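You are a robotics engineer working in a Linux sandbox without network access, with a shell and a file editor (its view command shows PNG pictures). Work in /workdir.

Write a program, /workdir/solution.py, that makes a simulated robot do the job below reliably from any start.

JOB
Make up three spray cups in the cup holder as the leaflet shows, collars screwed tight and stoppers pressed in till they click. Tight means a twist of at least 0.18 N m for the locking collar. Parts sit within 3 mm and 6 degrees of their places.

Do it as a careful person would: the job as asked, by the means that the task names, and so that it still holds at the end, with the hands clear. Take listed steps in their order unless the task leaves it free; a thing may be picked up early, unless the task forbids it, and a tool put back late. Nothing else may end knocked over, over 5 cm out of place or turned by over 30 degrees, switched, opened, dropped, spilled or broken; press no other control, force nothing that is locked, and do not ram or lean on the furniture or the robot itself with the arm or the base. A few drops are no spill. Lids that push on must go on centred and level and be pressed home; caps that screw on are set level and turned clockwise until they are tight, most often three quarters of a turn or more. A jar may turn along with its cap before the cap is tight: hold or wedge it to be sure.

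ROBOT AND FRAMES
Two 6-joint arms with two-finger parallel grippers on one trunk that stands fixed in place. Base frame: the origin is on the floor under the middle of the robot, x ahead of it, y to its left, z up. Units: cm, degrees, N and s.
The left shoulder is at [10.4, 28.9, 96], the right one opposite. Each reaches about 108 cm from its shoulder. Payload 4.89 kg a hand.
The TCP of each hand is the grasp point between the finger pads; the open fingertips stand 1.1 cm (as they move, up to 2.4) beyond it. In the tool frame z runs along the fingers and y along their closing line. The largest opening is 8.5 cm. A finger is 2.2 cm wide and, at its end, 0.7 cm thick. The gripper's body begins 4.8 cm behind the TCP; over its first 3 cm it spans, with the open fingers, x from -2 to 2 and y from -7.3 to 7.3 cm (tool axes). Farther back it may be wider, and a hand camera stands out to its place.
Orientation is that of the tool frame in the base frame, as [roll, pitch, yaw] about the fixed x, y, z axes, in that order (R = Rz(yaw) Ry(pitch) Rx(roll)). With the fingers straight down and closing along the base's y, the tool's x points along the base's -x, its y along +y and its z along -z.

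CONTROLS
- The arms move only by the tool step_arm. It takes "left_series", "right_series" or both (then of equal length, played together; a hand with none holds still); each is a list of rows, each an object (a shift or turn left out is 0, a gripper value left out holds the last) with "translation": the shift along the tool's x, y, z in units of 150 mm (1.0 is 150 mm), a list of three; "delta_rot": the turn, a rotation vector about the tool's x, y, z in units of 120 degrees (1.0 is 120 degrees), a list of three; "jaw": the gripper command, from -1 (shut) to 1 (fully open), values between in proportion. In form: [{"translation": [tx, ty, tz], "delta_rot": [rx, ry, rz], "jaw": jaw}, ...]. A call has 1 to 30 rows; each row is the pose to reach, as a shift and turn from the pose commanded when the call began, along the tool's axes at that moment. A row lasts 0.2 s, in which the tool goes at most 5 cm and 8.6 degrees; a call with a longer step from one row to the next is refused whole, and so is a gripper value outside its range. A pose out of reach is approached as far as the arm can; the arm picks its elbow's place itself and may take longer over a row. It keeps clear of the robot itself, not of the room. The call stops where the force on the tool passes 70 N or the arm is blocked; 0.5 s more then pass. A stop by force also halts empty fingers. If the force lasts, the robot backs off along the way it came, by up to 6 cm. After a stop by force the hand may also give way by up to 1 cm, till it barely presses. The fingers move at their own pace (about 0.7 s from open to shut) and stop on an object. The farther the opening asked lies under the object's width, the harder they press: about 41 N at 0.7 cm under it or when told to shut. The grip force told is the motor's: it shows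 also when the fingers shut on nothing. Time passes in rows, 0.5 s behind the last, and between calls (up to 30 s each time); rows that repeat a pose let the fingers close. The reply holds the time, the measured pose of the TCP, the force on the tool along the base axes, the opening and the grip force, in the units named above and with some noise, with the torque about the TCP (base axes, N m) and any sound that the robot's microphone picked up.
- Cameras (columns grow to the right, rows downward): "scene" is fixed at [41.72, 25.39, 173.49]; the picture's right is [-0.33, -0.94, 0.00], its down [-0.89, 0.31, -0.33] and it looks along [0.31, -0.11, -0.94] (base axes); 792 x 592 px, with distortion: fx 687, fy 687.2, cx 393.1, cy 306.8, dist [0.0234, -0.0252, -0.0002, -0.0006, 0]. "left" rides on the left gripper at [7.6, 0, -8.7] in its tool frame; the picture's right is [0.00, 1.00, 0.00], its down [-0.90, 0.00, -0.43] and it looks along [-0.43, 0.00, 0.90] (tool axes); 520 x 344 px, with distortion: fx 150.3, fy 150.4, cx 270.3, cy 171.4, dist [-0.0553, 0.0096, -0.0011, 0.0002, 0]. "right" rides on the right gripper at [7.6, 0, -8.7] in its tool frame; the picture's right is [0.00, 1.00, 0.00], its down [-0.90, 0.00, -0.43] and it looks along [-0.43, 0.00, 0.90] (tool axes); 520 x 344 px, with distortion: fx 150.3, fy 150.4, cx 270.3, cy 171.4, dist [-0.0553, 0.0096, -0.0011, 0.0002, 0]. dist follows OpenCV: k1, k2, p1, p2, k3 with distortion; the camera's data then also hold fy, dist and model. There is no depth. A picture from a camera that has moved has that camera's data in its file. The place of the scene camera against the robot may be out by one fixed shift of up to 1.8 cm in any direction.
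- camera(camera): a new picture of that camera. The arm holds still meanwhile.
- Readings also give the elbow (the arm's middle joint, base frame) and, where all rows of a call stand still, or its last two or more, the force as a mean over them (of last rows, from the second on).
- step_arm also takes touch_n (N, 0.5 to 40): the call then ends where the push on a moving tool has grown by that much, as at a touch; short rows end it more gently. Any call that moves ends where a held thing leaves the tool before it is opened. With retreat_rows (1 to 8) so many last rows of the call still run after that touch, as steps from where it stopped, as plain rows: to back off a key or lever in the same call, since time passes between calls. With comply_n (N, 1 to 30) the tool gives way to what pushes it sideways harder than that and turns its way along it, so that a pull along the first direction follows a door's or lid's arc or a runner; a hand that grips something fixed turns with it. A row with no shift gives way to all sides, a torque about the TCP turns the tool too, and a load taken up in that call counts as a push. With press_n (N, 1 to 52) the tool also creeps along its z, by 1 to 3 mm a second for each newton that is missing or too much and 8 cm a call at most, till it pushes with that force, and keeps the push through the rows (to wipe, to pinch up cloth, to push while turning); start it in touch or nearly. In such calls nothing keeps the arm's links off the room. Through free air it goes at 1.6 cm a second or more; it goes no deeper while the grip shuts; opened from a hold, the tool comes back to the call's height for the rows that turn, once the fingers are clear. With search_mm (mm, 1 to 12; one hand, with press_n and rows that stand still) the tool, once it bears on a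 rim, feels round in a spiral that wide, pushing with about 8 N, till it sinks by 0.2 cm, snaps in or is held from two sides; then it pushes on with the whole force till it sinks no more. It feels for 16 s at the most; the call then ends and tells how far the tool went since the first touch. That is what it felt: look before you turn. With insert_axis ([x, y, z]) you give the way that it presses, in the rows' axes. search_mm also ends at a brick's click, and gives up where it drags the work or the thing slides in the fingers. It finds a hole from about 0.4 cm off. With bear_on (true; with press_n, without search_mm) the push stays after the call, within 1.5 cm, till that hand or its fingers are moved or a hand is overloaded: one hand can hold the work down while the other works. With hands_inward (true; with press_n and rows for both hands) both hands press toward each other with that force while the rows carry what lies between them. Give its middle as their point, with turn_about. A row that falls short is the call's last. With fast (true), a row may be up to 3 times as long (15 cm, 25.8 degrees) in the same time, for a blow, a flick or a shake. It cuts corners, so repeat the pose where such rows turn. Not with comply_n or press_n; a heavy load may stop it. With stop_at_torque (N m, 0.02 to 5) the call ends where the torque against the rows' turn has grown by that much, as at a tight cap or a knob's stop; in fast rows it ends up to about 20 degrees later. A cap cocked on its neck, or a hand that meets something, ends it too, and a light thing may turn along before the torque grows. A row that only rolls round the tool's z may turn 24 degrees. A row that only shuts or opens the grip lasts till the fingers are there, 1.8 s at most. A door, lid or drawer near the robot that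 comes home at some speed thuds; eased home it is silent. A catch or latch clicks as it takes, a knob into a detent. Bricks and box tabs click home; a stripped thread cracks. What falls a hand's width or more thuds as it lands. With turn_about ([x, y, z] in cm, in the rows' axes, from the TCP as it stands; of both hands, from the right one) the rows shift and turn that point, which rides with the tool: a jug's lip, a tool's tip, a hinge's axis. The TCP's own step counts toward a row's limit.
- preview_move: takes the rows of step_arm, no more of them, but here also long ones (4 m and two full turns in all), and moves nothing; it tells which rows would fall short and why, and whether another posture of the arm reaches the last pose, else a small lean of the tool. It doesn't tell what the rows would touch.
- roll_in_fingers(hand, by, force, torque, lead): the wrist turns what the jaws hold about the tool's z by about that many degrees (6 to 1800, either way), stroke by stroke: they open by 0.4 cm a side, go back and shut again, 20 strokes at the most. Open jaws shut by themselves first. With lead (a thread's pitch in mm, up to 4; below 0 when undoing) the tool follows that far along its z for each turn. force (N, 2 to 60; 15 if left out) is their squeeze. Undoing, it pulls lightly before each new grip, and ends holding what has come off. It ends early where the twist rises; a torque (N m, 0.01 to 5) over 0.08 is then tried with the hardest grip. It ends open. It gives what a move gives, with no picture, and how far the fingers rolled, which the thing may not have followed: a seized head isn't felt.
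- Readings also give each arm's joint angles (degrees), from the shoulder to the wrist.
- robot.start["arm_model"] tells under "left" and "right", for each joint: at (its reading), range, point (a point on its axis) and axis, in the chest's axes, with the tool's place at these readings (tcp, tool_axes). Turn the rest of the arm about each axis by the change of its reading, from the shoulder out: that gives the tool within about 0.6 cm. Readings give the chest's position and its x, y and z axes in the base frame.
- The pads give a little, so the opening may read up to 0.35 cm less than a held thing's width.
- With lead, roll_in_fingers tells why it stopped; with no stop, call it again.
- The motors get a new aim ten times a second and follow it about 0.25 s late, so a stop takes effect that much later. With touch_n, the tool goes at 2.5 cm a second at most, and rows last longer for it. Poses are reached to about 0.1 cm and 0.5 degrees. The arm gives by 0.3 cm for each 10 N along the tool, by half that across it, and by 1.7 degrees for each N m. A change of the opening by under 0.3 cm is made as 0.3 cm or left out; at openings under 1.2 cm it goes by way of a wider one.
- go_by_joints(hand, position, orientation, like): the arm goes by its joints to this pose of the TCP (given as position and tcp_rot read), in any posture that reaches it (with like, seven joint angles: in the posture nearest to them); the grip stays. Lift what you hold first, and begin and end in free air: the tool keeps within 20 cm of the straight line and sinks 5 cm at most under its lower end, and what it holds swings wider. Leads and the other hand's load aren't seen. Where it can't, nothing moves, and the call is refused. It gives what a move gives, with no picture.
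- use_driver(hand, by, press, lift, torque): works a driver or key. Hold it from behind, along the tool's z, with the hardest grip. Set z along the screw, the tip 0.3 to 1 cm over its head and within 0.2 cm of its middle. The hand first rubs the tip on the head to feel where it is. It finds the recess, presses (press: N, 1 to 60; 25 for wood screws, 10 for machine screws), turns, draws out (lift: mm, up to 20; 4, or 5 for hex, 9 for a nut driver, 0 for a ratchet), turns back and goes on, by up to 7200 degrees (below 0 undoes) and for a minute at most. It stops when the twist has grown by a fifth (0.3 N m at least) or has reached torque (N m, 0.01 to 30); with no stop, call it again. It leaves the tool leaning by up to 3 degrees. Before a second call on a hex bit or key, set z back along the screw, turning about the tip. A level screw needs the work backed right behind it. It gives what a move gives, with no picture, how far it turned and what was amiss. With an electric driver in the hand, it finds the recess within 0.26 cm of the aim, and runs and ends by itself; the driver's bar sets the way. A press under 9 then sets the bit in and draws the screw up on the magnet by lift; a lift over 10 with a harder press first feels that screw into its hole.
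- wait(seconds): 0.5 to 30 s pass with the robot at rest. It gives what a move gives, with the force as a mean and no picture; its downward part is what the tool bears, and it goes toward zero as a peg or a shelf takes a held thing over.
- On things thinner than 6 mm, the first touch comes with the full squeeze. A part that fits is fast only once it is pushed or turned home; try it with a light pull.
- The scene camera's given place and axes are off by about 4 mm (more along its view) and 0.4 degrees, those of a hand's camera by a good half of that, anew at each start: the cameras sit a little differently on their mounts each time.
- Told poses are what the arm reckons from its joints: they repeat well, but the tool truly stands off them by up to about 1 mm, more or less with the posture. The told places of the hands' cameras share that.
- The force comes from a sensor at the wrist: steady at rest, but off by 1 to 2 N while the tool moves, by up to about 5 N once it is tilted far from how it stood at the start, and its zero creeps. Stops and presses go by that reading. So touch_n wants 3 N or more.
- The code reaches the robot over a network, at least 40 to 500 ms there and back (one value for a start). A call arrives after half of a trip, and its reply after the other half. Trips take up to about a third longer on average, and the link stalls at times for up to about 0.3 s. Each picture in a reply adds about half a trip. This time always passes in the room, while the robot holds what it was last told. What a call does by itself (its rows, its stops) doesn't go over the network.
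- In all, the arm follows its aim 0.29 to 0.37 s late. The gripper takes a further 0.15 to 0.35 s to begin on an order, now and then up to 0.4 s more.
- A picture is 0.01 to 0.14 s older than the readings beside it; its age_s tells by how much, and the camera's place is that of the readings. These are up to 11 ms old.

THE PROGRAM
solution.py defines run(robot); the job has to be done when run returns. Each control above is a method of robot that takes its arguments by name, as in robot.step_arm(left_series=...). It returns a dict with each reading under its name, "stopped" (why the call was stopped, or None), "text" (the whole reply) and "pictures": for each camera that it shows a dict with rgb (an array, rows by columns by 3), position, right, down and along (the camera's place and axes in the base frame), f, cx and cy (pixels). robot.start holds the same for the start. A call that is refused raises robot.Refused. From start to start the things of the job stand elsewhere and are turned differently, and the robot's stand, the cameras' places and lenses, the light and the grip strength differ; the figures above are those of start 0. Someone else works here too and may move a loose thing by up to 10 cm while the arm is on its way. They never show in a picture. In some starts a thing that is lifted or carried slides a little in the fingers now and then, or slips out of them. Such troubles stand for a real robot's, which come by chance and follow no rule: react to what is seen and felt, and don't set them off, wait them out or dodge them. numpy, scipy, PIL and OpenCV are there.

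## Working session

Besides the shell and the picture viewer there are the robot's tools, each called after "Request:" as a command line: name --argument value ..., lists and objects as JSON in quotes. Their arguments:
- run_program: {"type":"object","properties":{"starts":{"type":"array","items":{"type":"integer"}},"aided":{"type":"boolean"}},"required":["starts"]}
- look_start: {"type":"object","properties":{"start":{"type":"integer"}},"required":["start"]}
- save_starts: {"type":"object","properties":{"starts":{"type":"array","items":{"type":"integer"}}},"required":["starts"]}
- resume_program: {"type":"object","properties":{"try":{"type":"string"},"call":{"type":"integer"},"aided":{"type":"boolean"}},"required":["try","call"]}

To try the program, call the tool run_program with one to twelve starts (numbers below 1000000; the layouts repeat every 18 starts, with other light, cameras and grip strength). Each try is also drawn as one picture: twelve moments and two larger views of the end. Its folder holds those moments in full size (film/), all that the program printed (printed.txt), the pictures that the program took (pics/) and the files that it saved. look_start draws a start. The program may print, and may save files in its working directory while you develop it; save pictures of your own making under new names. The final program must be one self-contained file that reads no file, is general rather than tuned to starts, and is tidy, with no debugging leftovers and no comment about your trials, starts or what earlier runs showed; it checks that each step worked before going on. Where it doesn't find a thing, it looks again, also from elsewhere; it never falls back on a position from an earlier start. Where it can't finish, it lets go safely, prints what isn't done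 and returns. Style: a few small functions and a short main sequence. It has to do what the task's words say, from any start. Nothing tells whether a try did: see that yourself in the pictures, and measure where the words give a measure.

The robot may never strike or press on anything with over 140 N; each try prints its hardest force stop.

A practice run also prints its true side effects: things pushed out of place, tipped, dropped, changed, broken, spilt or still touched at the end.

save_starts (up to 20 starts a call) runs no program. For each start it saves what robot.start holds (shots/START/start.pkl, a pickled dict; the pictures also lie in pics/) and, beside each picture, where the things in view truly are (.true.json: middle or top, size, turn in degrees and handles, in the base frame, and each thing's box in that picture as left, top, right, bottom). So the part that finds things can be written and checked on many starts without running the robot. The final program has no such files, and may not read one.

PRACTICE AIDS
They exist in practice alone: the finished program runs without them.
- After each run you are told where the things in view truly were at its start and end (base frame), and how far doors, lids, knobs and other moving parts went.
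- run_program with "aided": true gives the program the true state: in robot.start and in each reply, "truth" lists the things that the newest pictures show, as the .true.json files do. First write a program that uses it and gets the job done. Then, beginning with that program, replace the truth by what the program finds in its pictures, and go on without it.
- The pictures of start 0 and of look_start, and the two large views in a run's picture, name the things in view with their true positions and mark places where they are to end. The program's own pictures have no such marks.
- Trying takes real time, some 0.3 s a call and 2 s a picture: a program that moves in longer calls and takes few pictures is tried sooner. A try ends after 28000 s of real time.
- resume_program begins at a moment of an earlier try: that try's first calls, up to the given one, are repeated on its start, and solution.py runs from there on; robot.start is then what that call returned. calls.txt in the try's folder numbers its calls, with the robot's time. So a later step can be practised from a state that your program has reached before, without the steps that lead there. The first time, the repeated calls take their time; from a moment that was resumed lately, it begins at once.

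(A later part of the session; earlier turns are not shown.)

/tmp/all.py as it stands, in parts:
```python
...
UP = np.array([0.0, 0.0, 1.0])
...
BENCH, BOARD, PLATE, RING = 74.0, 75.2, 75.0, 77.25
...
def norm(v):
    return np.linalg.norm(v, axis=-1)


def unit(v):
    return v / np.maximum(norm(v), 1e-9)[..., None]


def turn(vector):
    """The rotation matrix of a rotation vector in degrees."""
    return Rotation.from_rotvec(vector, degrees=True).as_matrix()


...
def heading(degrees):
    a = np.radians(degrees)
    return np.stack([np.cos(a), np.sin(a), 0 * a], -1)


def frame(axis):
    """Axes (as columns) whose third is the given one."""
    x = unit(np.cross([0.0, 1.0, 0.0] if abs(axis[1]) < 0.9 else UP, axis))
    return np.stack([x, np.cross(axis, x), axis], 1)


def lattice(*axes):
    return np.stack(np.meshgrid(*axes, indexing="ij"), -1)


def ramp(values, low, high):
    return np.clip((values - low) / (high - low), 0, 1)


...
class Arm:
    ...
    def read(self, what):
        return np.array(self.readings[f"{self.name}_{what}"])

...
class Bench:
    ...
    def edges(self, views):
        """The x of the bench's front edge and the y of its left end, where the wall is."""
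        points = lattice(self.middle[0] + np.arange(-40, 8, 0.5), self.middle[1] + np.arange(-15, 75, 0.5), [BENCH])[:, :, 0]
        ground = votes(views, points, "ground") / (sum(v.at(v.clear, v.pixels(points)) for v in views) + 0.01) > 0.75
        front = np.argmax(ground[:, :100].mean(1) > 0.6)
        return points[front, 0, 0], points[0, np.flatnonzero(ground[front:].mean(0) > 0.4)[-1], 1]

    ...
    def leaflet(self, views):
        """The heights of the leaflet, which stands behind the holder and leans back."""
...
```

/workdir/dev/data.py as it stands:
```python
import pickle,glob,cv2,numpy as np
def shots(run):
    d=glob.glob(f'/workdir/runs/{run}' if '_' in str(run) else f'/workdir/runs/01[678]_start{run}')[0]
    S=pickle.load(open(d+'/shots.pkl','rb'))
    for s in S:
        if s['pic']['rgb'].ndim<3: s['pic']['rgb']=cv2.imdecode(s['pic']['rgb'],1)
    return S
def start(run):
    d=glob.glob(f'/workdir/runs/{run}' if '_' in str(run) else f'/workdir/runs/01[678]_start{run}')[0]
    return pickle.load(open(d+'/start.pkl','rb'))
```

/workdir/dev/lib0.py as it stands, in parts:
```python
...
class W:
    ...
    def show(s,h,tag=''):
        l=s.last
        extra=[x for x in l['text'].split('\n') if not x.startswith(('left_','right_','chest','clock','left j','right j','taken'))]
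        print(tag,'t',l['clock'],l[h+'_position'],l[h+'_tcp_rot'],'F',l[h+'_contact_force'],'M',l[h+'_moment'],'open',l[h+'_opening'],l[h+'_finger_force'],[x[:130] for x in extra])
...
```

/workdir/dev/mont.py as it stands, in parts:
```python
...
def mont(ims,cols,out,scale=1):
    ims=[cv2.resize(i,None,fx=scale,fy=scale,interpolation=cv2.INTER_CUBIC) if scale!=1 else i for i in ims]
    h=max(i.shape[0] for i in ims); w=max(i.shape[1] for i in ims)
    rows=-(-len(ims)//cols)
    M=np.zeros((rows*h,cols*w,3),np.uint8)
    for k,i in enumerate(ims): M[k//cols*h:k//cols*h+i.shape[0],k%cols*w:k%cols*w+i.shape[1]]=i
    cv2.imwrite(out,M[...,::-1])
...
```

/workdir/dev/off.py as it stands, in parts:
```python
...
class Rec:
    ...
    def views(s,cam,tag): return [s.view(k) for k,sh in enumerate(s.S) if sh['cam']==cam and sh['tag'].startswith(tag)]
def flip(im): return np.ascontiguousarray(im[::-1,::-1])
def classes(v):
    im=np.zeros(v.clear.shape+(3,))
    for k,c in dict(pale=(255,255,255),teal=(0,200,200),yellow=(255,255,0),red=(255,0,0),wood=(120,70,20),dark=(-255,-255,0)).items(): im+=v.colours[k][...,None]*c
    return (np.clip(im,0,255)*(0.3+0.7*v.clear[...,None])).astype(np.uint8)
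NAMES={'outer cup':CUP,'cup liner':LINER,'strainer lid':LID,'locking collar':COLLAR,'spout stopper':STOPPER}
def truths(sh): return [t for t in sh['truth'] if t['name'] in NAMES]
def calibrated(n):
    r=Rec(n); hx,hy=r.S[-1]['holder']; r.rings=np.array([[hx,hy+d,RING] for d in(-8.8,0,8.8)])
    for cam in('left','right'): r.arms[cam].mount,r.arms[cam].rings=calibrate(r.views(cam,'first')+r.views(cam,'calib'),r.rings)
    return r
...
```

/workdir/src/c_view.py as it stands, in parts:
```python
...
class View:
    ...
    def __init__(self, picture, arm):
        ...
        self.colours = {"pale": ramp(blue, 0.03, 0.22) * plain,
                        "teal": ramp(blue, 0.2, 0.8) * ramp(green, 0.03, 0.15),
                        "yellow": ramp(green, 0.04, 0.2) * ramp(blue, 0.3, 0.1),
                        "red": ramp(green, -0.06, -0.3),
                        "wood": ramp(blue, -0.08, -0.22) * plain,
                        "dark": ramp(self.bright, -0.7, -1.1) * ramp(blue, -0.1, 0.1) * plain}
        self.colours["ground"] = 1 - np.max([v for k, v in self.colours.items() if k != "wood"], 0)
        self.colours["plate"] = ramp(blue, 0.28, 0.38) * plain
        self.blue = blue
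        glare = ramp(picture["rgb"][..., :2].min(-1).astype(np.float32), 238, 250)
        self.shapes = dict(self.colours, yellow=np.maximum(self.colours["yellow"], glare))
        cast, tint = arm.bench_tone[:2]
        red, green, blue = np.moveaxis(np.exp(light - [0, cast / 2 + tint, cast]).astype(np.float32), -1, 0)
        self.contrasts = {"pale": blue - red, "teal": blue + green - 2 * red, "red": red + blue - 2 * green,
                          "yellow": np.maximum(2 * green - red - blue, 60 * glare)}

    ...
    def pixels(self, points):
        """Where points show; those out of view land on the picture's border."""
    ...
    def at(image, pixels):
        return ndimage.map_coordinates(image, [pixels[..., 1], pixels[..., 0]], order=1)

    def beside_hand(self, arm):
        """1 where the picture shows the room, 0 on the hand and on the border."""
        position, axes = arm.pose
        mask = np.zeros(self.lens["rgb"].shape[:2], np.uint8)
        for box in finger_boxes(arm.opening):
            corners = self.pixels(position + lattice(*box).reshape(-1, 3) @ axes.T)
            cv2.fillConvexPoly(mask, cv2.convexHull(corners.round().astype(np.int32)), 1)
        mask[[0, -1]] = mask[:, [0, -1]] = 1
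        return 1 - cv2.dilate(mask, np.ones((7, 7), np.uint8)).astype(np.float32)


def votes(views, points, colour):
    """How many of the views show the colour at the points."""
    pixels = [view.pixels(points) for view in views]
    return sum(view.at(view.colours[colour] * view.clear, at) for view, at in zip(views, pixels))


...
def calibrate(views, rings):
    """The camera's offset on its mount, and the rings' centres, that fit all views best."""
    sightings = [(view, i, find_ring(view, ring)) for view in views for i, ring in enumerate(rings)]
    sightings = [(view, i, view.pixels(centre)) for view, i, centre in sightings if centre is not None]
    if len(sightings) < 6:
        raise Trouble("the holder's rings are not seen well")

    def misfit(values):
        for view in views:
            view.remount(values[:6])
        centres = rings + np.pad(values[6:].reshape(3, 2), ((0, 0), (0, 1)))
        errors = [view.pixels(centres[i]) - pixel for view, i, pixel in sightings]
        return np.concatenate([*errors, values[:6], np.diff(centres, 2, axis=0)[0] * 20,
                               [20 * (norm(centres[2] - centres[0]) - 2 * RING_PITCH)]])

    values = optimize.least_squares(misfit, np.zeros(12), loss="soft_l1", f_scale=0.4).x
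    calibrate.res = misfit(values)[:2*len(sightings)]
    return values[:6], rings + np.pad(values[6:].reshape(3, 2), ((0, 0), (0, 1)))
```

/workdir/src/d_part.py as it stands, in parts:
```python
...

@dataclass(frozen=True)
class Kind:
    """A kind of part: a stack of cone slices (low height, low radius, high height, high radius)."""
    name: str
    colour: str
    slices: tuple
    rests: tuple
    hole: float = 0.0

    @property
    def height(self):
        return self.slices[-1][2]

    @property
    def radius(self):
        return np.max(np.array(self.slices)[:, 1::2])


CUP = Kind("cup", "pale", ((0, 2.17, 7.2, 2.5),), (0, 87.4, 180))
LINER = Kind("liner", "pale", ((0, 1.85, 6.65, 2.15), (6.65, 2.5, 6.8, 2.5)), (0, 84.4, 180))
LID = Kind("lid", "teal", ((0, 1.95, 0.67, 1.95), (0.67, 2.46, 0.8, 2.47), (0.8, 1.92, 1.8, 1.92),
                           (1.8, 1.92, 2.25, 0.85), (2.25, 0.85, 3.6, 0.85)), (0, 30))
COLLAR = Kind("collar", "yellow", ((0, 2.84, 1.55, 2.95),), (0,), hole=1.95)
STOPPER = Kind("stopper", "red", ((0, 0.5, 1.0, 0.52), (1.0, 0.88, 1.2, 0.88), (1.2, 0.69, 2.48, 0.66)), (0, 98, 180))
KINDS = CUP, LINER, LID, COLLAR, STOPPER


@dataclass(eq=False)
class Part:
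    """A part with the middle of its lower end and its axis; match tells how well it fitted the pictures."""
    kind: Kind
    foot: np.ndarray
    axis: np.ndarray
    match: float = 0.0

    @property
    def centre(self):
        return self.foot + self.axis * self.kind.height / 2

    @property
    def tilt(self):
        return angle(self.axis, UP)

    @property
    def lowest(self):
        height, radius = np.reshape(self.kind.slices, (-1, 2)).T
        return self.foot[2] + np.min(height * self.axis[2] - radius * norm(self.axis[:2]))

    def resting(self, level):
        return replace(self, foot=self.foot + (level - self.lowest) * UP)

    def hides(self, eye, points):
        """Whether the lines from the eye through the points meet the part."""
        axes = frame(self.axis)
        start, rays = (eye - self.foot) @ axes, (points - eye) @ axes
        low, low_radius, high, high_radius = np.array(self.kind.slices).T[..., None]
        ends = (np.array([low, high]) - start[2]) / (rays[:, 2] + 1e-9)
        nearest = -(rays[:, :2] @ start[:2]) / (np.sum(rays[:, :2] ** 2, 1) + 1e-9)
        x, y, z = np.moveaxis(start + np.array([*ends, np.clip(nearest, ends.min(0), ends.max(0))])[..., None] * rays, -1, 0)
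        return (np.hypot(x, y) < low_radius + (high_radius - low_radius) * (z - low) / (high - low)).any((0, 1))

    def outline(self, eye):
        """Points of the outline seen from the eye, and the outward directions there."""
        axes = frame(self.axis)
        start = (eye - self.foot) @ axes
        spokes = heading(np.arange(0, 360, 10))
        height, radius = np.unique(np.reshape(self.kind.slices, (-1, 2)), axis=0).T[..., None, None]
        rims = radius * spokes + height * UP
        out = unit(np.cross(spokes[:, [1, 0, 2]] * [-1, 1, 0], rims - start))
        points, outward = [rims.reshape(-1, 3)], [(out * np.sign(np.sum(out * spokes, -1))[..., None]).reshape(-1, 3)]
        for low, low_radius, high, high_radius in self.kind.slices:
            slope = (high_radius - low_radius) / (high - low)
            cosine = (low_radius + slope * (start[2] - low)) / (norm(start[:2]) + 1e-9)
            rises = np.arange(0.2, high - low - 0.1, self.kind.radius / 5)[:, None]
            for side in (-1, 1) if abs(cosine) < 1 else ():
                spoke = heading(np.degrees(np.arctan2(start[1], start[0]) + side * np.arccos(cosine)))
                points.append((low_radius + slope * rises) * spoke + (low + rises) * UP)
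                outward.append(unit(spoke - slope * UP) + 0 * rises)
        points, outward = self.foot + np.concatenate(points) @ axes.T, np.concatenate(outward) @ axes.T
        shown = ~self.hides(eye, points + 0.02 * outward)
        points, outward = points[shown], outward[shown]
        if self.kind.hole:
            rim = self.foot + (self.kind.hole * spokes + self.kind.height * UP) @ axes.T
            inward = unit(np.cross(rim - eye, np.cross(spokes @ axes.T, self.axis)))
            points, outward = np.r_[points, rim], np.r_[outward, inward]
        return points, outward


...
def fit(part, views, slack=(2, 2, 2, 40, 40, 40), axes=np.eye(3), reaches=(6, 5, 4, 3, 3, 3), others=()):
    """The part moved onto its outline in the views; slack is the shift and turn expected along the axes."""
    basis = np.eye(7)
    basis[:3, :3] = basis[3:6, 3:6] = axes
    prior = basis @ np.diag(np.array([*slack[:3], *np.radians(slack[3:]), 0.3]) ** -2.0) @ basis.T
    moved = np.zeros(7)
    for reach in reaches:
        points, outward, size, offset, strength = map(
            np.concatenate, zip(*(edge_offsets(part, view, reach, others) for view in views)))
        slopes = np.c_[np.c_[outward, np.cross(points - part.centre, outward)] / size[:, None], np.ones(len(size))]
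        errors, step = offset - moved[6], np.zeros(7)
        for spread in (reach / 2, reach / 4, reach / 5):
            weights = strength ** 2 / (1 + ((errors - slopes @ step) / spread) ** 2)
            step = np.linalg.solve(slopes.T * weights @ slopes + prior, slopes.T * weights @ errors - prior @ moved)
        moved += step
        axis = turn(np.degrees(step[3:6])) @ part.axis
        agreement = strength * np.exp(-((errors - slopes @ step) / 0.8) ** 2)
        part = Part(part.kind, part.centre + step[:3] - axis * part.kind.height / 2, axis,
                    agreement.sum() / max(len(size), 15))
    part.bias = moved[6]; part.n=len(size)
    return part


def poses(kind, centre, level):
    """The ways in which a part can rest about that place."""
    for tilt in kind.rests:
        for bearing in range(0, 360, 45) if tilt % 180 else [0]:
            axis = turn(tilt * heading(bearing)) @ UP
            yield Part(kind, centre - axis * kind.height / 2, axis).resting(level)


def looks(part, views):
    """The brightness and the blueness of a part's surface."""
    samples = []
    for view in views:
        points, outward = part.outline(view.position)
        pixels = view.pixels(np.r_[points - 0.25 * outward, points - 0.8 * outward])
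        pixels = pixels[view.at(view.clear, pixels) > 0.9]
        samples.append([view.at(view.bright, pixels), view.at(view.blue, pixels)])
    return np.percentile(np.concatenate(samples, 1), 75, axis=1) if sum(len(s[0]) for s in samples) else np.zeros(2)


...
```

View /workdir/pics/a.png

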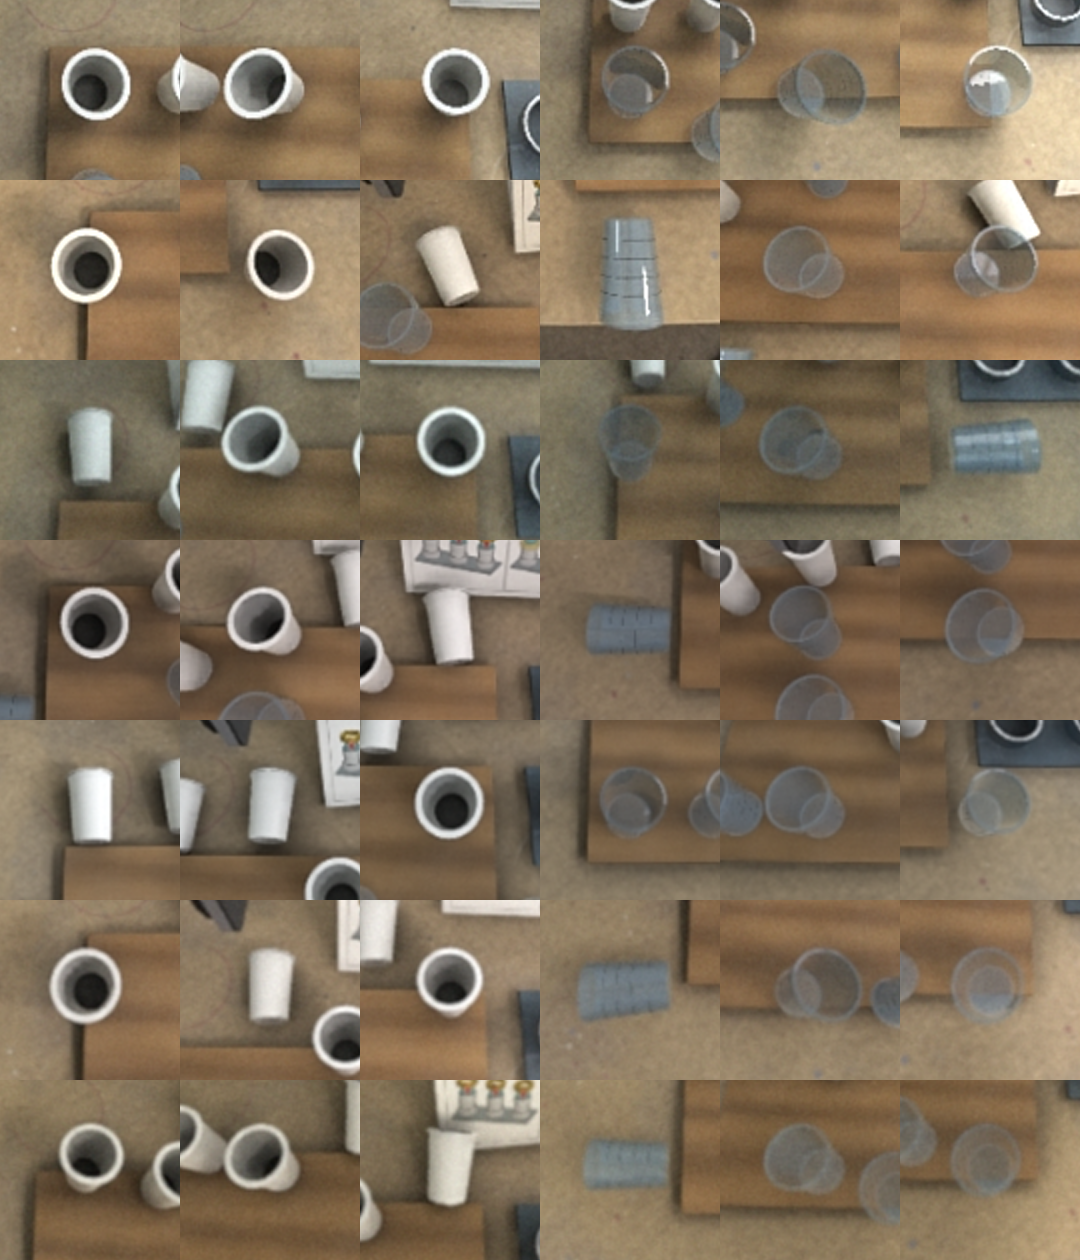

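```bash
cd /workdir; python - <<'E'
import re
s=open('src/d_part.py').read()
s=s.replace('''    part.bias = moved[6]; part.n=len(size)\n''','')
s=s.replace('''KINDS = CUP, LINER, LID, COLLAR, STOPPER
''','''SOCKET = Kind("socket", "dark", ((0, 0.95, 0.8, 0.95),), (0,))
KINDS = CUP, LINER, LID, COLLAR, STOPPER
RESTING = 2, 2, 0.08, 0.5, 0.5, 40
''')
s=s.replace('''(0, 30))''','''(0, 120))''').replace('''(0,), hole=1.95)''','''(0, 180), hole=1.95)''')
s=s.replace('''            inward = unit(np.cross(rim - eye, np.cross(spokes @ axes.T, self.axis)))
''','''            inward = unit(np.cross(rim - eye, np.cross(spokes @ axes.T, self.axis))) * np.sign(start[2])
''')
s=s.replace('''    def resting(self, level):''','''    @property
    def solids(self):
        return [Solid(self.foot + (low + high) / 2 * self.axis, [0, max(radii), (high - low) / 2], frame(self.axis), True)
                for low, high, *radii in np.array(self.kind.slices)[:, [0, 2, 1, 3]]]

    def resting(self, level):''')
s=s.replace('''@dataclass(frozen=True)
class Kind:''','''@dataclass(eq=False)
class Solid:
    """A box, or a cylinder round its third axis, given by its middle, half sizes and axes."""
    centre: np.ndarray
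    half: list
    axes: np.ndarray
    round: bool = False

    def gaps(self, points):
        """How far the points lie outside, across the third axis and along it."""
        x, y, z = np.moveaxis(abs((points - self.centre) @ self.axes), -1, 0)
        across = np.hypot(x, y) - self.half[1] if self.round else np.maximum(x - self.half[0], y - self.half[1])
        return across, z - self.half[2]

    def distance(self, points):
        return np.maximum(*self.gaps(points))


@dataclass(frozen=True)
class Kind:''')
i=s.index('def looks(')
s=s[:i]+'''def whiteness(part, views):
    """How much brighter than its surroundings the part's mouth and upper side are."""
    spokes = heading(np.arange(0, 360, 10))
    rim = part.foot + (2.2 * spokes + part.kind.height * UP) @ frame(part.axis).T
    side = part.centre + np.outer(np.linspace(-2.5, 2.5, 36), part.axis) + 2 * UP
    rises = []
    for view in views:
        on, around = view.pixels(rim if part.tilt < 45 else side), view.pixels(part.centre + 7 * spokes)
        shown = view.at(view.clear, on) > 0.9
        ground = view.at(view.clear * view.colours["ground"], around) > 0.7
        if shown.sum() > 18 and ground.sum() > 5:
            level = view.bright + 0.35 * view.colours["wood"]
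            rises.append(np.percentile(view.at(view.bright, on)[shown], 40) - np.median(view.at(level, around)[ground]))
    return np.median(rises) if rises else np.nan


def identify(kinds, centre, level, views, others=()):
    """The part, in the pose that fits best, which the views show about that place; resting poses are preferred."""
    tries = [fit(part, views[:3], (1, 1, 0.3, 5, 5, 20), reaches=(8, 5, 3), others=others)
             for kind in kinds for part in poses(kind, centre, level)]
    tries.sort(key=lambda part: -part.match)
    best = [part for kind in kinds for part in [p for p in tries if p.kind is kind][:3]]
    resting = max((fit(part.settled(level), views, RESTING, others=others) for part in best), key=lambda p: p.match)
    free = max((fit(part, views, others=others) for part in best), key=lambda p: p.match)
    identify.all = resting, free
    return free if free.match > resting.match + 0.08 and free.lowest > BENCH - 0.4 else resting


'''
s=s.replace('''    def hides(self''','''    def settled(self, level):
        """The part in the nearest pose in which it can rest on level ground."""
        tilt = min(self.kind.rests, key=lambda rest: abs(rest - self.tilt))
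        axis = turn(tilt * unit(np.cross(UP, self.axis + [1e-6, 0, 0]))) @ UP
        return replace(self, foot=self.centre - axis * self.kind.height / 2, axis=axis).resting(level)

    def hides(self''')
open('src/d_part.py','w').write(s)
s=open('src/c_view.py').read()
s=s.replace('''    calibrate.res = misfit(values)[:2*len(sightings)]\n''','').replace('        self.blue = blue\n','')
s=s.replace('''"yellow": np.maximum(2 * green - red - blue, 60 * glare)}''','''"yellow": np.maximum(2 * green - red - blue, 60 * glare), "dark": -red}''')
s=s.replace("view.at(view.colours[colour] * view.clear, at)","view.at(view.shapes[colour] * view.clear, at)")
open('src/c_view.py','w').write(s)
E
cat > src/e_map.py <<'E'
# ---------------------------------------------------------------- the bench

def find_ends(views, middle):
    """The x of the bench's front edge and the y of its left end, where the wall is."""
    points = lattice(middle[0] + np.arange(-40, 8, 0.5), middle[1] + np.arange(-15, 75, 0.5), [BENCH])[:, :, 0]
    ground = votes(views, points, "ground") / (sum(v.at(v.clear, v.pixels(points)) for v in views) + 0.01) > 0.75
    front = np.argmax(ground[:, :100].mean(1) > 0.6)
    return points[front, 0, 0], points[0, np.flatnonzero(ground[front:].mean(0) > 0.4)[-1], 1]


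def find_boards(views, middle, front):
    cells = lattice(np.arange(front, middle[0] + 25, 0.2), middle[1] + np.arange(-60, 60, 0.2), [BOARD])[:, :, 0]
    wood = ndimage.binary_opening(votes(views, cells, "wood") > 0.6 * votes(views, cells, "ground") + 0.2, iterations=2)
    labels, count = ndimage.label(ndimage.binary_closing(wood, iterations=3))
    for label in range(1, count + 1):
        if np.sum(labels == label) > 2500:
            centre, size, bearing = cv2.minAreaRect(cells[labels == label][:, :2].astype(np.float32))
            yield Solid(np.array([*centre, BENCH]), [size[0] / 2, size[1] / 2, BOARD - BENCH], turn(bearing * UP))


def find_leaflet(views, middle):
    """The leaflet, which stands behind the holder and leans back."""
    points = lattice(middle[0] + np.arange(5.5, 25, 0.1), middle[1] + np.arange(-16, 11.0), [BENCH])[:, :, 0]
    covered = votes(views, points, "pale") > 3 * votes(views, points, "ground")
    feet = points[ndimage.minimum_filter1d(covered, 8, axis=0, origin=-4).argmax(0), np.arange(points.shape[1])]
    slope, start = stats.siegelslopes(feet[:, 0], feet[:, 1])
    foot = np.array([start + slope * middle[1], middle[1], BENCH])
    axes = turn(-np.degrees(np.arctan(slope)) * UP) @ turn([0, 27, 0])
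    face = lattice([0], np.arange(-40, 40, 0.2), np.arange(6, 14.0))[0]
    covered = votes(views, foot + face @ axes.T, "ground") < 0.5 * votes(views, foot + face @ axes.T, "pale")
    labels = ndimage.label(ndimage.binary_closing(covered.mean(1) > 0.4, iterations=8))[0]
    right, left = face[labels == labels[len(face) // 2], 0, 1][[0, -1]]
    return Solid(foot + axes @ [8, (left + right) / 2, 10], [8, (left - right) / 2, 20.5], axes)


class Bench:
    """What stands where: the fixed things, the loose parts, and the parts that are in the holder."""

    def __init__(self, rings, views):
        self.rings, self.middle = rings, rings[1]
        self.front, wall = find_ends(views, self.middle)
        self.leaflet = find_leaflet(views, self.middle)
        self.boards = list(find_boards(views, self.middle, self.front))
        way = unit(rings[2] - rings[0])
        self.plate = Solid(self.middle * [1, 1, 0] + BENCH * UP, [12.5, 4.5, PLATE - BENCH], np.c_[way, np.cross(UP, way), UP])
        self.floors = [Solid(np.array([self.front + 100, 0, 0]), [100, 200, BENCH], np.eye(3)), self.plate, *self.boards]
        self.fixed = [Solid(np.array([0, wall + 100, 0]), [200, 100, 200], np.eye(3)), self.leaflet,
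                      *(Solid(ring - UP, [0, 2.75, 1.15], np.eye(3), True) for ring in rings)]
        self.loose, self.sockets, self.stacks = [], [], [[], [], []]

    @property
    def parts(self):
        return self.loose + self.sockets + sum(self.stacks, [])

    def solids(self, without=()):
        """All that stands on the floors."""
        return self.fixed + [solid for part in self.parts if part not in without for solid in part.solids]

    def level(self, points):
        """The height of the floor under the points."""
        return np.max([np.where(floor.gaps(points)[0] < 0, floor.centre[2] + floor.half[2], BENCH) for floor in self.floors], 0)

    def find(self, kinds, views, found):
        """Adds the parts of these kinds, all of one colour, that the views show."""
        radius, colour = kinds[0].radius, kinds[0].colour
        cells = lattice(np.arange(self.front - 2, self.middle[0] + 28, 0.4), self.middle[1] + np.arange(-56, 58, 0.4), [0])[:, :, 0]
        cells[..., 2] = self.level(cells) + min(radius, 0.6 * kinds[0].height)
        coloured = votes(views, cells, colour)
        solid = (coloured > 1.2) & (coloured > 4 * votes(views, cells, "ground")) & (self.leaflet.distance(cells) > 1)
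        solid &= (self.plate.gaps(cells)[0] > 0) | (colour not in ("pale", "dark"))
        solid &= (self.level(cells) == BOARD) | (colour != "dark")
        disc = cv2.getStructuringElement(cv2.MORPH_ELLIPSE, (int(radius / 0.4) * 2 - 1,) * 2).astype(np.float32)
        for _ in range(12):
            for part in found:
                solid &= (part.kind.colour != colour) | (np.min([s.distance(cells) for s in part.solids], 0) > 0.3 * radius)
            share = ndimage.gaussian_filter(cv2.filter2D(solid * 1.0, -1, disc / disc.sum()), 1)
            if share.max() < 0.35:
                break
            centre = cells.reshape(-1, 3)[share.argmax()]
            nearest = sorted(views, key=lambda view: norm(view.position - centre)
                             + 50 * (view.at(view.clear, view.pixels(centre[None]))[0] < 0.5))[:5]
            part = identify(kinds, centre, self.level(centre), nearest, found)
            solid &= norm(cells - centre) > 0.8 * radius
            part.all = identify.all; part.share=share.max(); part.white=whiteness(part,nearest)
            if part.match > 0.3 and all(norm(part.centre - p.centre) > 0.6 * (radius + p.kind.radius)
                                        for p in found if p.kind.colour == colour):
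                found.append(part)

    def find_parts(self, views):
        found = sum(self.stacks, [])
        for kinds in (CUP, LINER), (LID,), (COLLAR,), (STOPPER,), (SOCKET,):
            self.find(kinds, views, found)
        return found


E
cat > dev/det.py <<'E'
exec(open('/workdir/dev/off.py').read())
for n in map(int,sys.argv[1:]):
    r=calibrated(n); t1=time.time()
    V={c:r.views(c,'survey')+r.views(c,'first') for c in('left','right')}; A=V['left']+V['right']
    b=Bench(r.arms['left'].rings,A); t2=time.time()
    P=b.find_parts(A); lf=b.leaflet; e=lf.centre-b.middle-lf.axes@[8,0,10]
    print(n,'leaf',e[0].round(1),(e[1]+np.array([-1,1])*lf.half[1]).round(1),'boards',[(np.array(d.half[:2])*2).round(1).tolist() for d in b.boards],'t',round(t2-t1,1),round(time.time()-t2,1),'sock',[((p.centre-b.middle)[:2].round(1).tolist(),round(float(p.match),2)) for p in P if p.kind is SOCKET])
    T=truths(V['left'][0].shot); out=[]
    for p in P:
        if p.kind is SOCKET: continue
        t=min(T,key=lambda t:norm(p.centre-t['centre'])); e=norm(p.centre-t['centre'])
        bad=e>.35 or NAMES[t['name']].colour!=p.kind.colour or abs(p.tilt-t['tilt'])>8
        if bad or p.match<.45: print('   ','FALSE' if e>2 else 'BAD' if bad else 'low',p.kind.name,p.centre.round(1),round(p.tilt),round(p.match,2),round(p.share,2),*(['|',t['name'],t['centre'],t['tilt'],[(q.kind.name[0],round(q.tilt),round(float(q.match),2)) for q in p.all]] if e<2 else []))
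        if p.kind.colour=='pale' and e<1.5: print(t['name'][-3:],t['tilt'],round(p.white,2),p.kind.name,file=open('/tmp/looks.txt','a'))
    for t in T:
        if not any(norm(p.centre-t['centre'])<1.5 for p in P if p.kind is not SOCKET): print('    MISSED',t['name'],t['centre'],t['tilt'])
E
rm /tmp/looks.txt; (python dev/det.py 18 19 20 21 22 23 24 25 > /tmp/d1 2>&1 & python dev/det.py 26 27 28 29 30 31 32 > /tmp/d2 2>&1; wait); cat /tmp/d1 /tmp/d2 | cut -c1-200 | head -90
python - <<'E'
import numpy as np
rows=[l.split() for l in open('/tmp/looks.txt')]
np.set_printoptions(linewidth=250)
for k in('cup','ner'):
  for ly in (0,1):
    a=[r for r in rows if r[0]==k and (float(r[1])>5)==ly]
    print(k,ly,len(a),np.sort([float(r[2]) for r in a])[[0,1,2,len(a)//2,-3,-2,-1]],sum(r[3].endswith(k) for r in a))
E
```

```text
18 leaf 12.7 [-24.4  17.6] boards [[24.8, 21.6], [23.8, 16.6]] t 0.5 8.0 sock []
    FALSE cup [111.4  70.3  76.3] 87 0.34 0.82
    FALSE cup [96.6 -2.6 76.3] 87 0.32 0.57
    FALSE cup [97.1 11.1 76.4] 87 0.34 0.56
    MISSED cup liner [83.2, 37.0, 78.6] 0
    MISSED cup liner [85.8, 26.6, 78.6] 0
    MISSED locking collar [81.3, -10.7, 76.0] 0
    MISSED locking collar [81.3, -19.5, 76.0] 0
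    MISSED locking collar [79.4, -27.9, 76.0] 0
19 leaf 13.0 [-23.6  18.4] boards [[24.8, 21.4], [24.0, 16.8]] t 0.5 10.6 sock []
    FALSE cup [47.3 59.  77.2] 107 0.36 1.0
    FALSE cup [48.3 63.7 76.3] 87 0.42 0.62
20 leaf 10.5 [-25.8  16.2] boards [[24.8, 21.0], [16.6, 24.4]] t 0.3 9.8 sock []
    FALSE cup [43.4 55.4 76.3] 87 0.35 1.0
    FALSE liner [42.3 50.2 76.6] 73 0.4 0.88
21 leaf 12.4 [-18.   23.8] boards [[21.4, 24.8], [24.0, 16.7]] t 0.3 10.5 sock []
    FALSE cup [43.2 52.8 76.3] 87 0.31 0.99
    BAD stopper [ 78.2 -32.1  74.9] 119 0.72 0.8 | spout stopper [78.2, -32.0, 74.9] 99 [('s', 98, 0.59), ('s', 119, 0.72)]
22 leaf 12.3 [-15.2  27. ] boards [[21.3, 24.8], [23.6, 16.4]] t 0.3 10.2 sock []
    MISSED outer cup [69.5, 37.7, 78.8] 0
    MISSED cup liner [82.5, 35.9, 76.1] 84
    MISSED outer cup [64.7, 27.0, 78.8] 0
    MISSED cup liner [76.6, 27.5, 78.6] 0
    MISSED outer cup [63.4, 9.5, 76.3] 87
    MISSED cup liner [75.4, 17.4, 78.6] 0
    MISSED locking collar [71.3, -20.7, 76.0] 0
    MISSED locking collar [72.4, -30.3, 76.0] 0
    MISSED locking collar [74.5, -41.7, 76.0] 0
23 leaf 11.8 [-25.  17.] boards [[24.8, 21.4], [23.4, 11.3]] t 0.5 9.6 sock []
    FALSE liner [37.4 53.2 76.9] 74 0.46 0.99
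    FALSE liner [37.3 31.1 77.5] 74 0.4 0.95
    BAD stopper [ 66.7 -25.1  76.2] 115 0.74 0.86 | spout stopper [66.8, -25.0, 76.1] 99 [('s', 98, 0.65), ('s', 115, 0.74)]
    MISSED cup liner [61.5, 16.2, 78.6] 0
24 leaf 12.3 [-16.6  25.6] boards [[21.6, 25.5], [16.6, 21.4]] t 0.6 9.8 sock []
    FALSE cup [53.3 52.3 76.3] 87 0.36 0.99
    FALSE cup [53.3 59.9 76.3] 87 0.58 0.99
    FALSE lid [ 63.3 -35.8  76.5] 33 0.82 0.87
    BAD stopper [ 88.  -38.3  74.9] 111 0.78 0.81 | spout stopper [88.1, -38.2, 74.9] 99 [('s', 98, 0.69), ('s', 111, 0.78)]
    MISSED cup liner [81.5, 31.9, 78.6] 0
25 leaf 12.1 [-20.2  21.8] boards [[24.6, 21.0], [23.9, 16.8]] t 0.4 10.1 sock []
    FALSE cup [48.3 50.3 76.3] 87 0.3 1.0
    BAD stopper [ 76.6 -24.1  76.1] 78 0.71 0.86 | spout stopper [76.5, -23.9, 76.1] 99 [('s', 98, 0.62), ('s', 78, 0.71)]
26 leaf 12.0 [-20.4  21.8] boards [[25.0, 21.2], [24.0, 16.8]] t 0.5 9.5 sock []
    FALSE cup [48.3 55.  76.3] 87 0.3 0.99
27 leaf 12.5 [-17.6  24.6] boards [[25.2, 21.6], [23.8, 16.6]] t 0.4 10.0 sock []
    FALSE cup [43.3 56.  76.3] 87 0.35 1.0
28 leaf 11.5 [-19.8  22.2] boards [[25.0, 21.2], [23.4, 16.7]] t 0.3 10.8 sock []
    FALSE cup [53.3 47.3 76.3] 87 0.3 0.99
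    FALSE cup [53.3 55.2 76.3] 87 0.43 0.99
    FALSE cup [90.7 -7.8 76.3] 87 0.31 0.48
    BAD stopper [ 83.5 -43.1  75.5] 148 0.9 0.63 | spout stopper [83.6, -43.1, 75.2] 180 [('s', 180, 0.66), ('s', 148, 0.9)]
29 leaf 12.7 [-25.4  16.2] boards [[25.2, 21.4], [16.6, 23.7]] t 0.4 11.3 sock []
    FALSE liner [47.2 51.  76.6] 72 0.38 0.99
    FALSE cup [46.5 55.9 76.3] 87 0.37 0.52
    FALSE cup [87.5  4.9 76.3] 87 0.3 0.48
30 leaf 13.3 [-21.8  20.2] boards [[25.4, 21.6], [17.0, 24.4]] t 0.4 10.2 sock []
    MISSED cup liner [86.6, 23.3, 78.6] 0
31 leaf 13.0 [-21.6  20.4] boards [[21.4, 25.2], [16.9, 24.1]] t 0.4 11.0 sock []
    FALSE cup [43.2 49.7 76.3] 87 0.32 0.99
    FALSE cup [43.2 53.8 76.3] 87 0.54 0.69
32 leaf 12.2 [-21.6  20.4] boards [[24.9, 21.6], [23.8, 16.6]] t 0.4 10.4 sock []
    FALSE liner [52.2 45.2 76.6] 72 0.42 0.99
    FALSE cup [53.2 52.2 76.3] 87 0.41 0.99
    BAD stopper [ 79.6 -22.3  76.2] 118 0.72 0.82 | spout stopper [79.8, -22.2, 76.1] 99 [('s', 98, 0.64), ('s', 118, 0.72)]
cup 0 35 [-0.25 -0.22 -0.21 -0.13 -0.03 -0.01  0.05] 31
cup 1 7 [0.   0.01 0.01 0.02 0.07 0.08 0.12] 7
ner 0 28 [0.38 0.44 0.45 0.53 0.62 0.65 0.65] 28
ner 1 9 [0.56 0.58 0.6  0.64 0.68 0.7  0.73] 4
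```

```bash
cd /workdir; cat > /tmp/t.py <<'E'
exec(open('/workdir/dev/off.py').read())
ims=[]
for n,c,k in ((22,'left',0),(18,'left',3),(18,'right',3),(24,'right',3)):
    r=calibrated(n); V=r.views(c,'survey'); v=V[k]
    ims+=[flip(v.lens['rgb']),flip(classes(v))]
    if n==22:
        A=V+r.views('right','survey')+r.views('left','first')+r.views('right','first'); b=Bench(r.arms['left'].rings,A); print(b.front-b.middle[0],b.leaflet,b.fixed[0])
mont(ims,2,'/workdir/pics/a.png')
E
python /tmp/t.py
```

```text
-22.5 Solid(centre=array([96.9 ,  4.66, 79.28]), half=[8, np.float64(21.1000000000003), 20.5], axes=array([[ 0.89,  0.02,  0.45],
       [-0.02,  1.  , -0.01],
       [-0.45,  0.  ,  0.89]]), round=False) Solid(centre=array([  0.  , 159.02,   0.  ]), half=[200, 100, 200], axes=array([[1., 0., 0.],
       [0., 1., 0.],
       [0., 0., 1.]]), round=False)
```

View /workdir/pics/a.png

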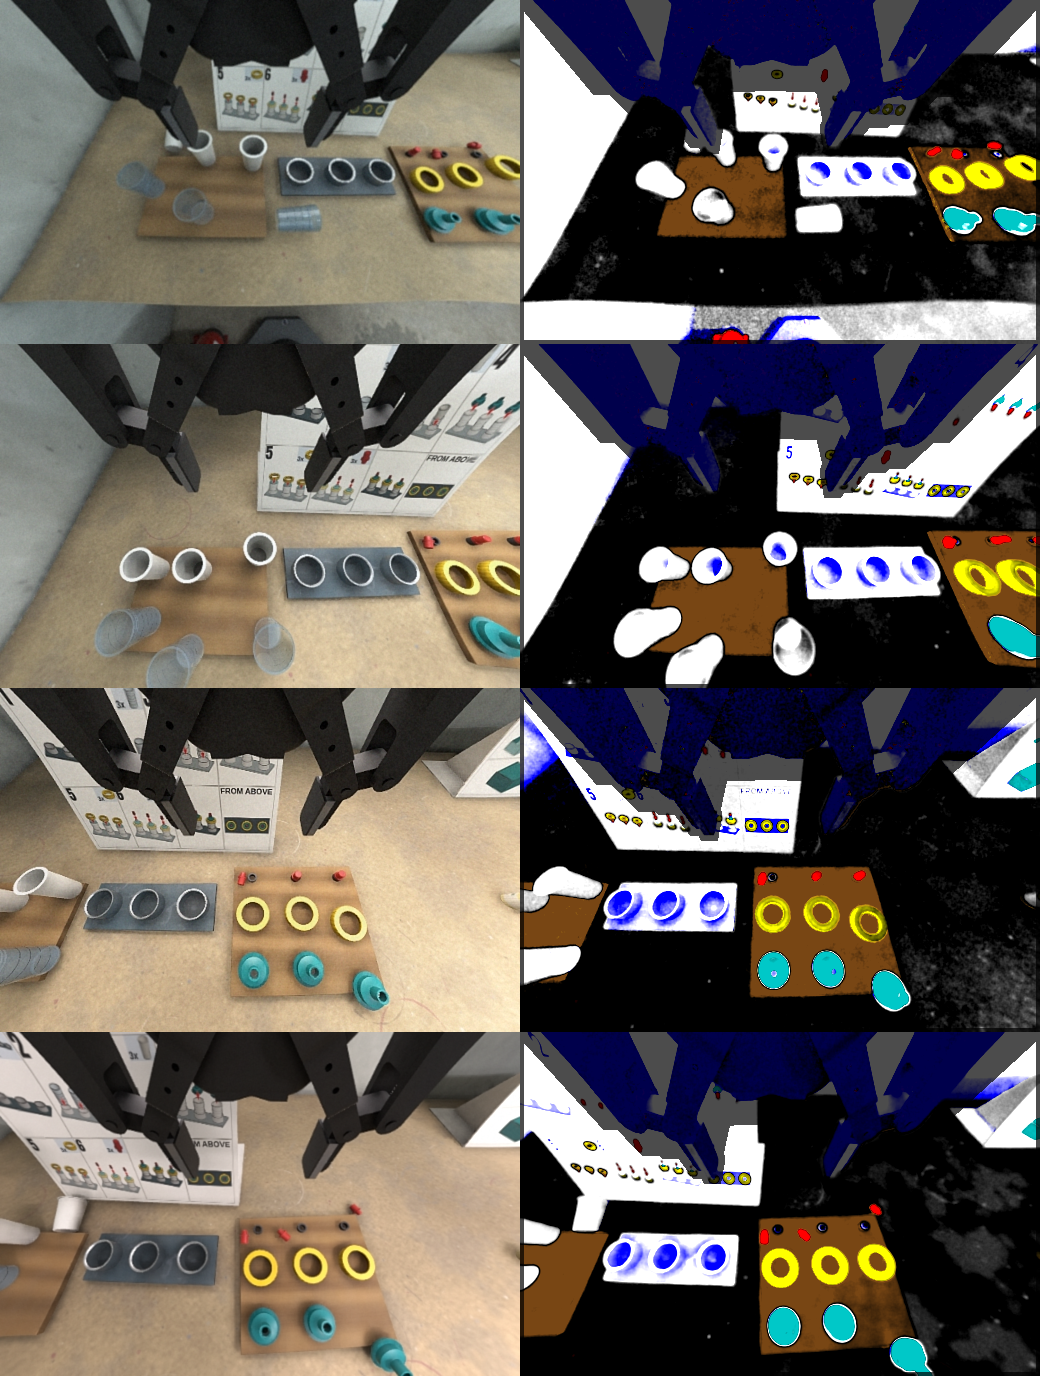

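```bash
cd /workdir; python - <<'E'
s=open('src/c_view.py').read()
s=s.replace('''self.shapes = dict(self.colours, yellow=np.maximum(self.colours["yellow"], glare))''','''self.shapes = dict(self.colours, yellow=np.maximum(self.colours["yellow"], glare),
                           dark=ramp(blue, -0.2, -0.05) * ramp(self.bright, -0.2, -0.6) * plain)''')
open('src/c_view.py','w').write(s)
s=open('src/e_map.py').read()
i=s.index('    def find(self')
s=s[:i]+'''    def traces(self, kind, views):
        """Points over the bench, and whether the views show something of that kind's colour at them."""
        cells = lattice(np.arange(self.front + 0.6, self.middle[0] + 22, 0.4),
                        np.arange(self.middle[1] - 56, self.wall - 1.5, 0.4), [0])[:, :, 0]
        level = self.level(cells)
        cells[..., 2] = level + min(kind.radius, 0.6 * kind.height)
        coloured = votes(views, cells, kind.colour)
        solid = (coloured > 1.2) & (coloured > 4 * votes(views, cells, "wood" if kind is SOCKET else "ground"))
        solid &= (self.leaflet.distance(cells) > 1) & ((level != PLATE) | (kind.colour != "pale"))
        return cells, solid & ((level == BOARD) | (kind is not SOCKET))

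    def find(self, kinds, views, found):
        """Adds the parts of these kinds, all of one colour, that the views show."""
        kind = kinds[0]
        cells, solid = self.traces(kind, views)
        spread = norm(lattice(*[np.arange(-7, 8) * 0.4] * 2))
        stamp = (spread >= kind.hole) & (spread < 0.9 * kind.radius)
        for _ in range(25):
            rivals = [p for p in found if p.kind.colour == kind.colour or (kind is SOCKET and p.kind is not STOPPER)]
            for body in sum((part.solids for part in rivals), []):
                solid[solid] = body.distance(cells[solid]) > 0.3 * kind.radius
            share = ndimage.gaussian_filter(cv2.filter2D(solid * 1.0, -1, stamp / stamp.sum()), 0.7)
            if share.max() < 0.3:
                break
            centre = cells.reshape(-1, 3)[share.argmax()]
            nearest = sorted(views, key=lambda view: norm(view.position - centre) + 50 * (not view.shows(centre)))[:5]
            part = identify(kinds, centre, self.level(centre), nearest, found)
            solid &= norm(cells - centre) > 0.9 * kind.radius
            part.all = identify.all; part.share=share.max(); part.white=whiteness(part,nearest)
            if part.match > 0.3 and part.centre[0] > self.front and self.leaflet.distance(part.centre) > 0 and all(
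                    norm(part.centre - p.centre) > 0.6 * (kind.radius + p.kind.radius) for p in rivals):
                found.append(part)

    def find_parts(self, views):
        found = sum(self.stacks, [])
        for kinds in (CUP, LINER), (LID,), (COLLAR,), (STOPPER,), (SOCKET,):
            self.find(kinds, views, found)
        return found


'''
s=s.replace('self.front, wall =','self.front, self.wall =').replace('[0, wall + 100','[0, self.wall + 100')
open('src/e_map.py','w').write(s)
s=open('src/c_view.py').read()
s=s.replace('''    def beside_hand(''','''    def shows(self, point):
        return self.at(self.clear, self.pixels(point[None]))[0] > 0.5

    def beside_hand(''')
open('src/c_view.py','w').write(s)
s=open('src/d_part.py').read()
s=s.replace('''    return free if free.match > resting.match + 0.08 and free.lowest > BENCH - 0.4 else resting
''','''    leans = free.match - 0.08 > resting.match and free.lowest > BENCH - 0.4
    return free if leans and (resting.match < 0.45 or free.kind is not STOPPER) else resting
''')
open('src/d_part.py','w').write(s)
E
cat > dev/rundet.sh <<'E'
cd /workdir; rm -f /tmp/looks.txt; (python dev/det.py 18 19 20 21 22 23 24 25 > /tmp/d1 2>&1 & python dev/det.py 26 27 28 29 30 31 32 > /tmp/d2 2>&1; wait); cat /tmp/d1 /tmp/d2 | cut -c1-200 | head -90
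E
export OMP_NUM_THREADS=1; sh dev/rundet.sh
```

```text
18 leaf 12.7 [-24.4  17.6] boards [[24.8, 21.6], [23.8, 16.6]] t 0.5 10.2 sock [([5.2, -19.5], 0.64)]
    FALSE cup [ 96.2 -11.7  76.3] 87 0.37 0.55
    FALSE cup [96.8  4.8 76.3] 87 0.33 0.51
    FALSE cup [96.6 -2.9 76.3] 87 0.34 0.45
    MISSED locking collar [81.3, -10.7, 76.0] 0
    MISSED locking collar [81.3, -19.5, 76.0] 0
    MISSED locking collar [79.4, -27.9, 76.0] 0
19 leaf 13.0 [-23.6  18.4] boards [[24.8, 21.4], [24.0, 16.8]] t 0.4 12.9 sock [([5.1, -37.2], 0.85), ([5.2, -19.6], 0.87), ([-9.6, -20.9], 0.49)]
    FALSE cup [ 88.5 -10.9  76.2] 88 0.35 0.35
20 leaf 10.5 [-25.8  16.2] boards [[24.8, 21.0], [16.6, 24.4]] t 0.4 10.6 sock [([5.3, -37.3], 0.78)]
21 leaf 12.4 [-18.   23.8] boards [[21.4, 24.8], [24.0, 16.7]] t 0.4 10.2 sock [([5.3, -37.4], 0.81)]
22 leaf 12.3 [-15.2  27. ] boards [[21.3, 24.8], [23.6, 16.4]] t 0.4 20.7 sock [([5.2, -37.4], 0.61), ([5.3, -28.6], 0.7)]
23 leaf 11.8 [-25.  17.] boards [[24.8, 21.4], [23.4, 11.3]] t 0.5 10.6 sock [([5.1, -37.2], 0.79), ([5.1, -19.7], 0.82), ([-12.2, -39.3], 0.4)]
24 leaf 12.3 [-16.6  25.6] boards [[21.6, 25.5], [16.6, 21.4]] t 0.3 12.2 sock [([6.0, -37.9], 0.86), ([5.4, -20.4], 0.84), ([5.7, -29.2], 0.87)]
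    FALSE lid [ 63.3 -35.8  76.5] 33 0.82 0.87
25 leaf 12.1 [-20.2  21.8] boards [[24.6, 21.0], [23.9, 16.8]] t 0.5 12.6 sock [([5.4, -37.3], 0.84), ([5.5, -19.8], 0.82), ([5.5, -28.6], 0.8)]
26 leaf 12.0 [-20.4  21.8] boards [[25.0, 21.2], [24.0, 16.8]] t 0.5 10.9 sock [([5.3, -19.8], 0.8)]
27 leaf 12.5 [-17.6  24.6] boards [[25.2, 21.6], [23.8, 16.6]] t 0.5 10.5 sock []
28 leaf 11.5 [-19.8  22.2] boards [[25.0, 21.2], [23.4, 16.7]] t 0.4 12.2 sock [([5.4, -37.4], 0.77), ([5.3, -28.6], 0.71)]
29 leaf 12.7 [-25.4  16.2] boards [[25.2, 21.4], [16.6, 23.7]] t 0.4 11.3 sock [([5.1, -28.7], 0.7), ([5.0, -37.4], 0.75), ([-11.3, -35.9], 0.4), ([-9.5, -36.0], 0.31)]
    FALSE cup [86.8 -3.9 76.3] 87 0.32 0.31
30 leaf 13.3 [-21.8  20.2] boards [[25.4, 21.6], [17.0, 24.4]] t 0.4 10.8 sock [([5.5, -37.2], 0.85)]
    FALSE cup [ 96.6 -11.1  76.3] 87 0.33 0.47
31 leaf 13.0 [-21.6  20.4] boards [[21.4, 25.2], [16.9, 24.1]] t 0.4 10.8 sock [([5.4, -37.3], 0.76)]
32 leaf 12.2 [-21.6  20.4] boards [[24.9, 21.6], [23.8, 16.6]] t 0.4 12.1 sock [([5.9, -19.8], 0.74), ([5.4, -28.6], 0.84)]
```

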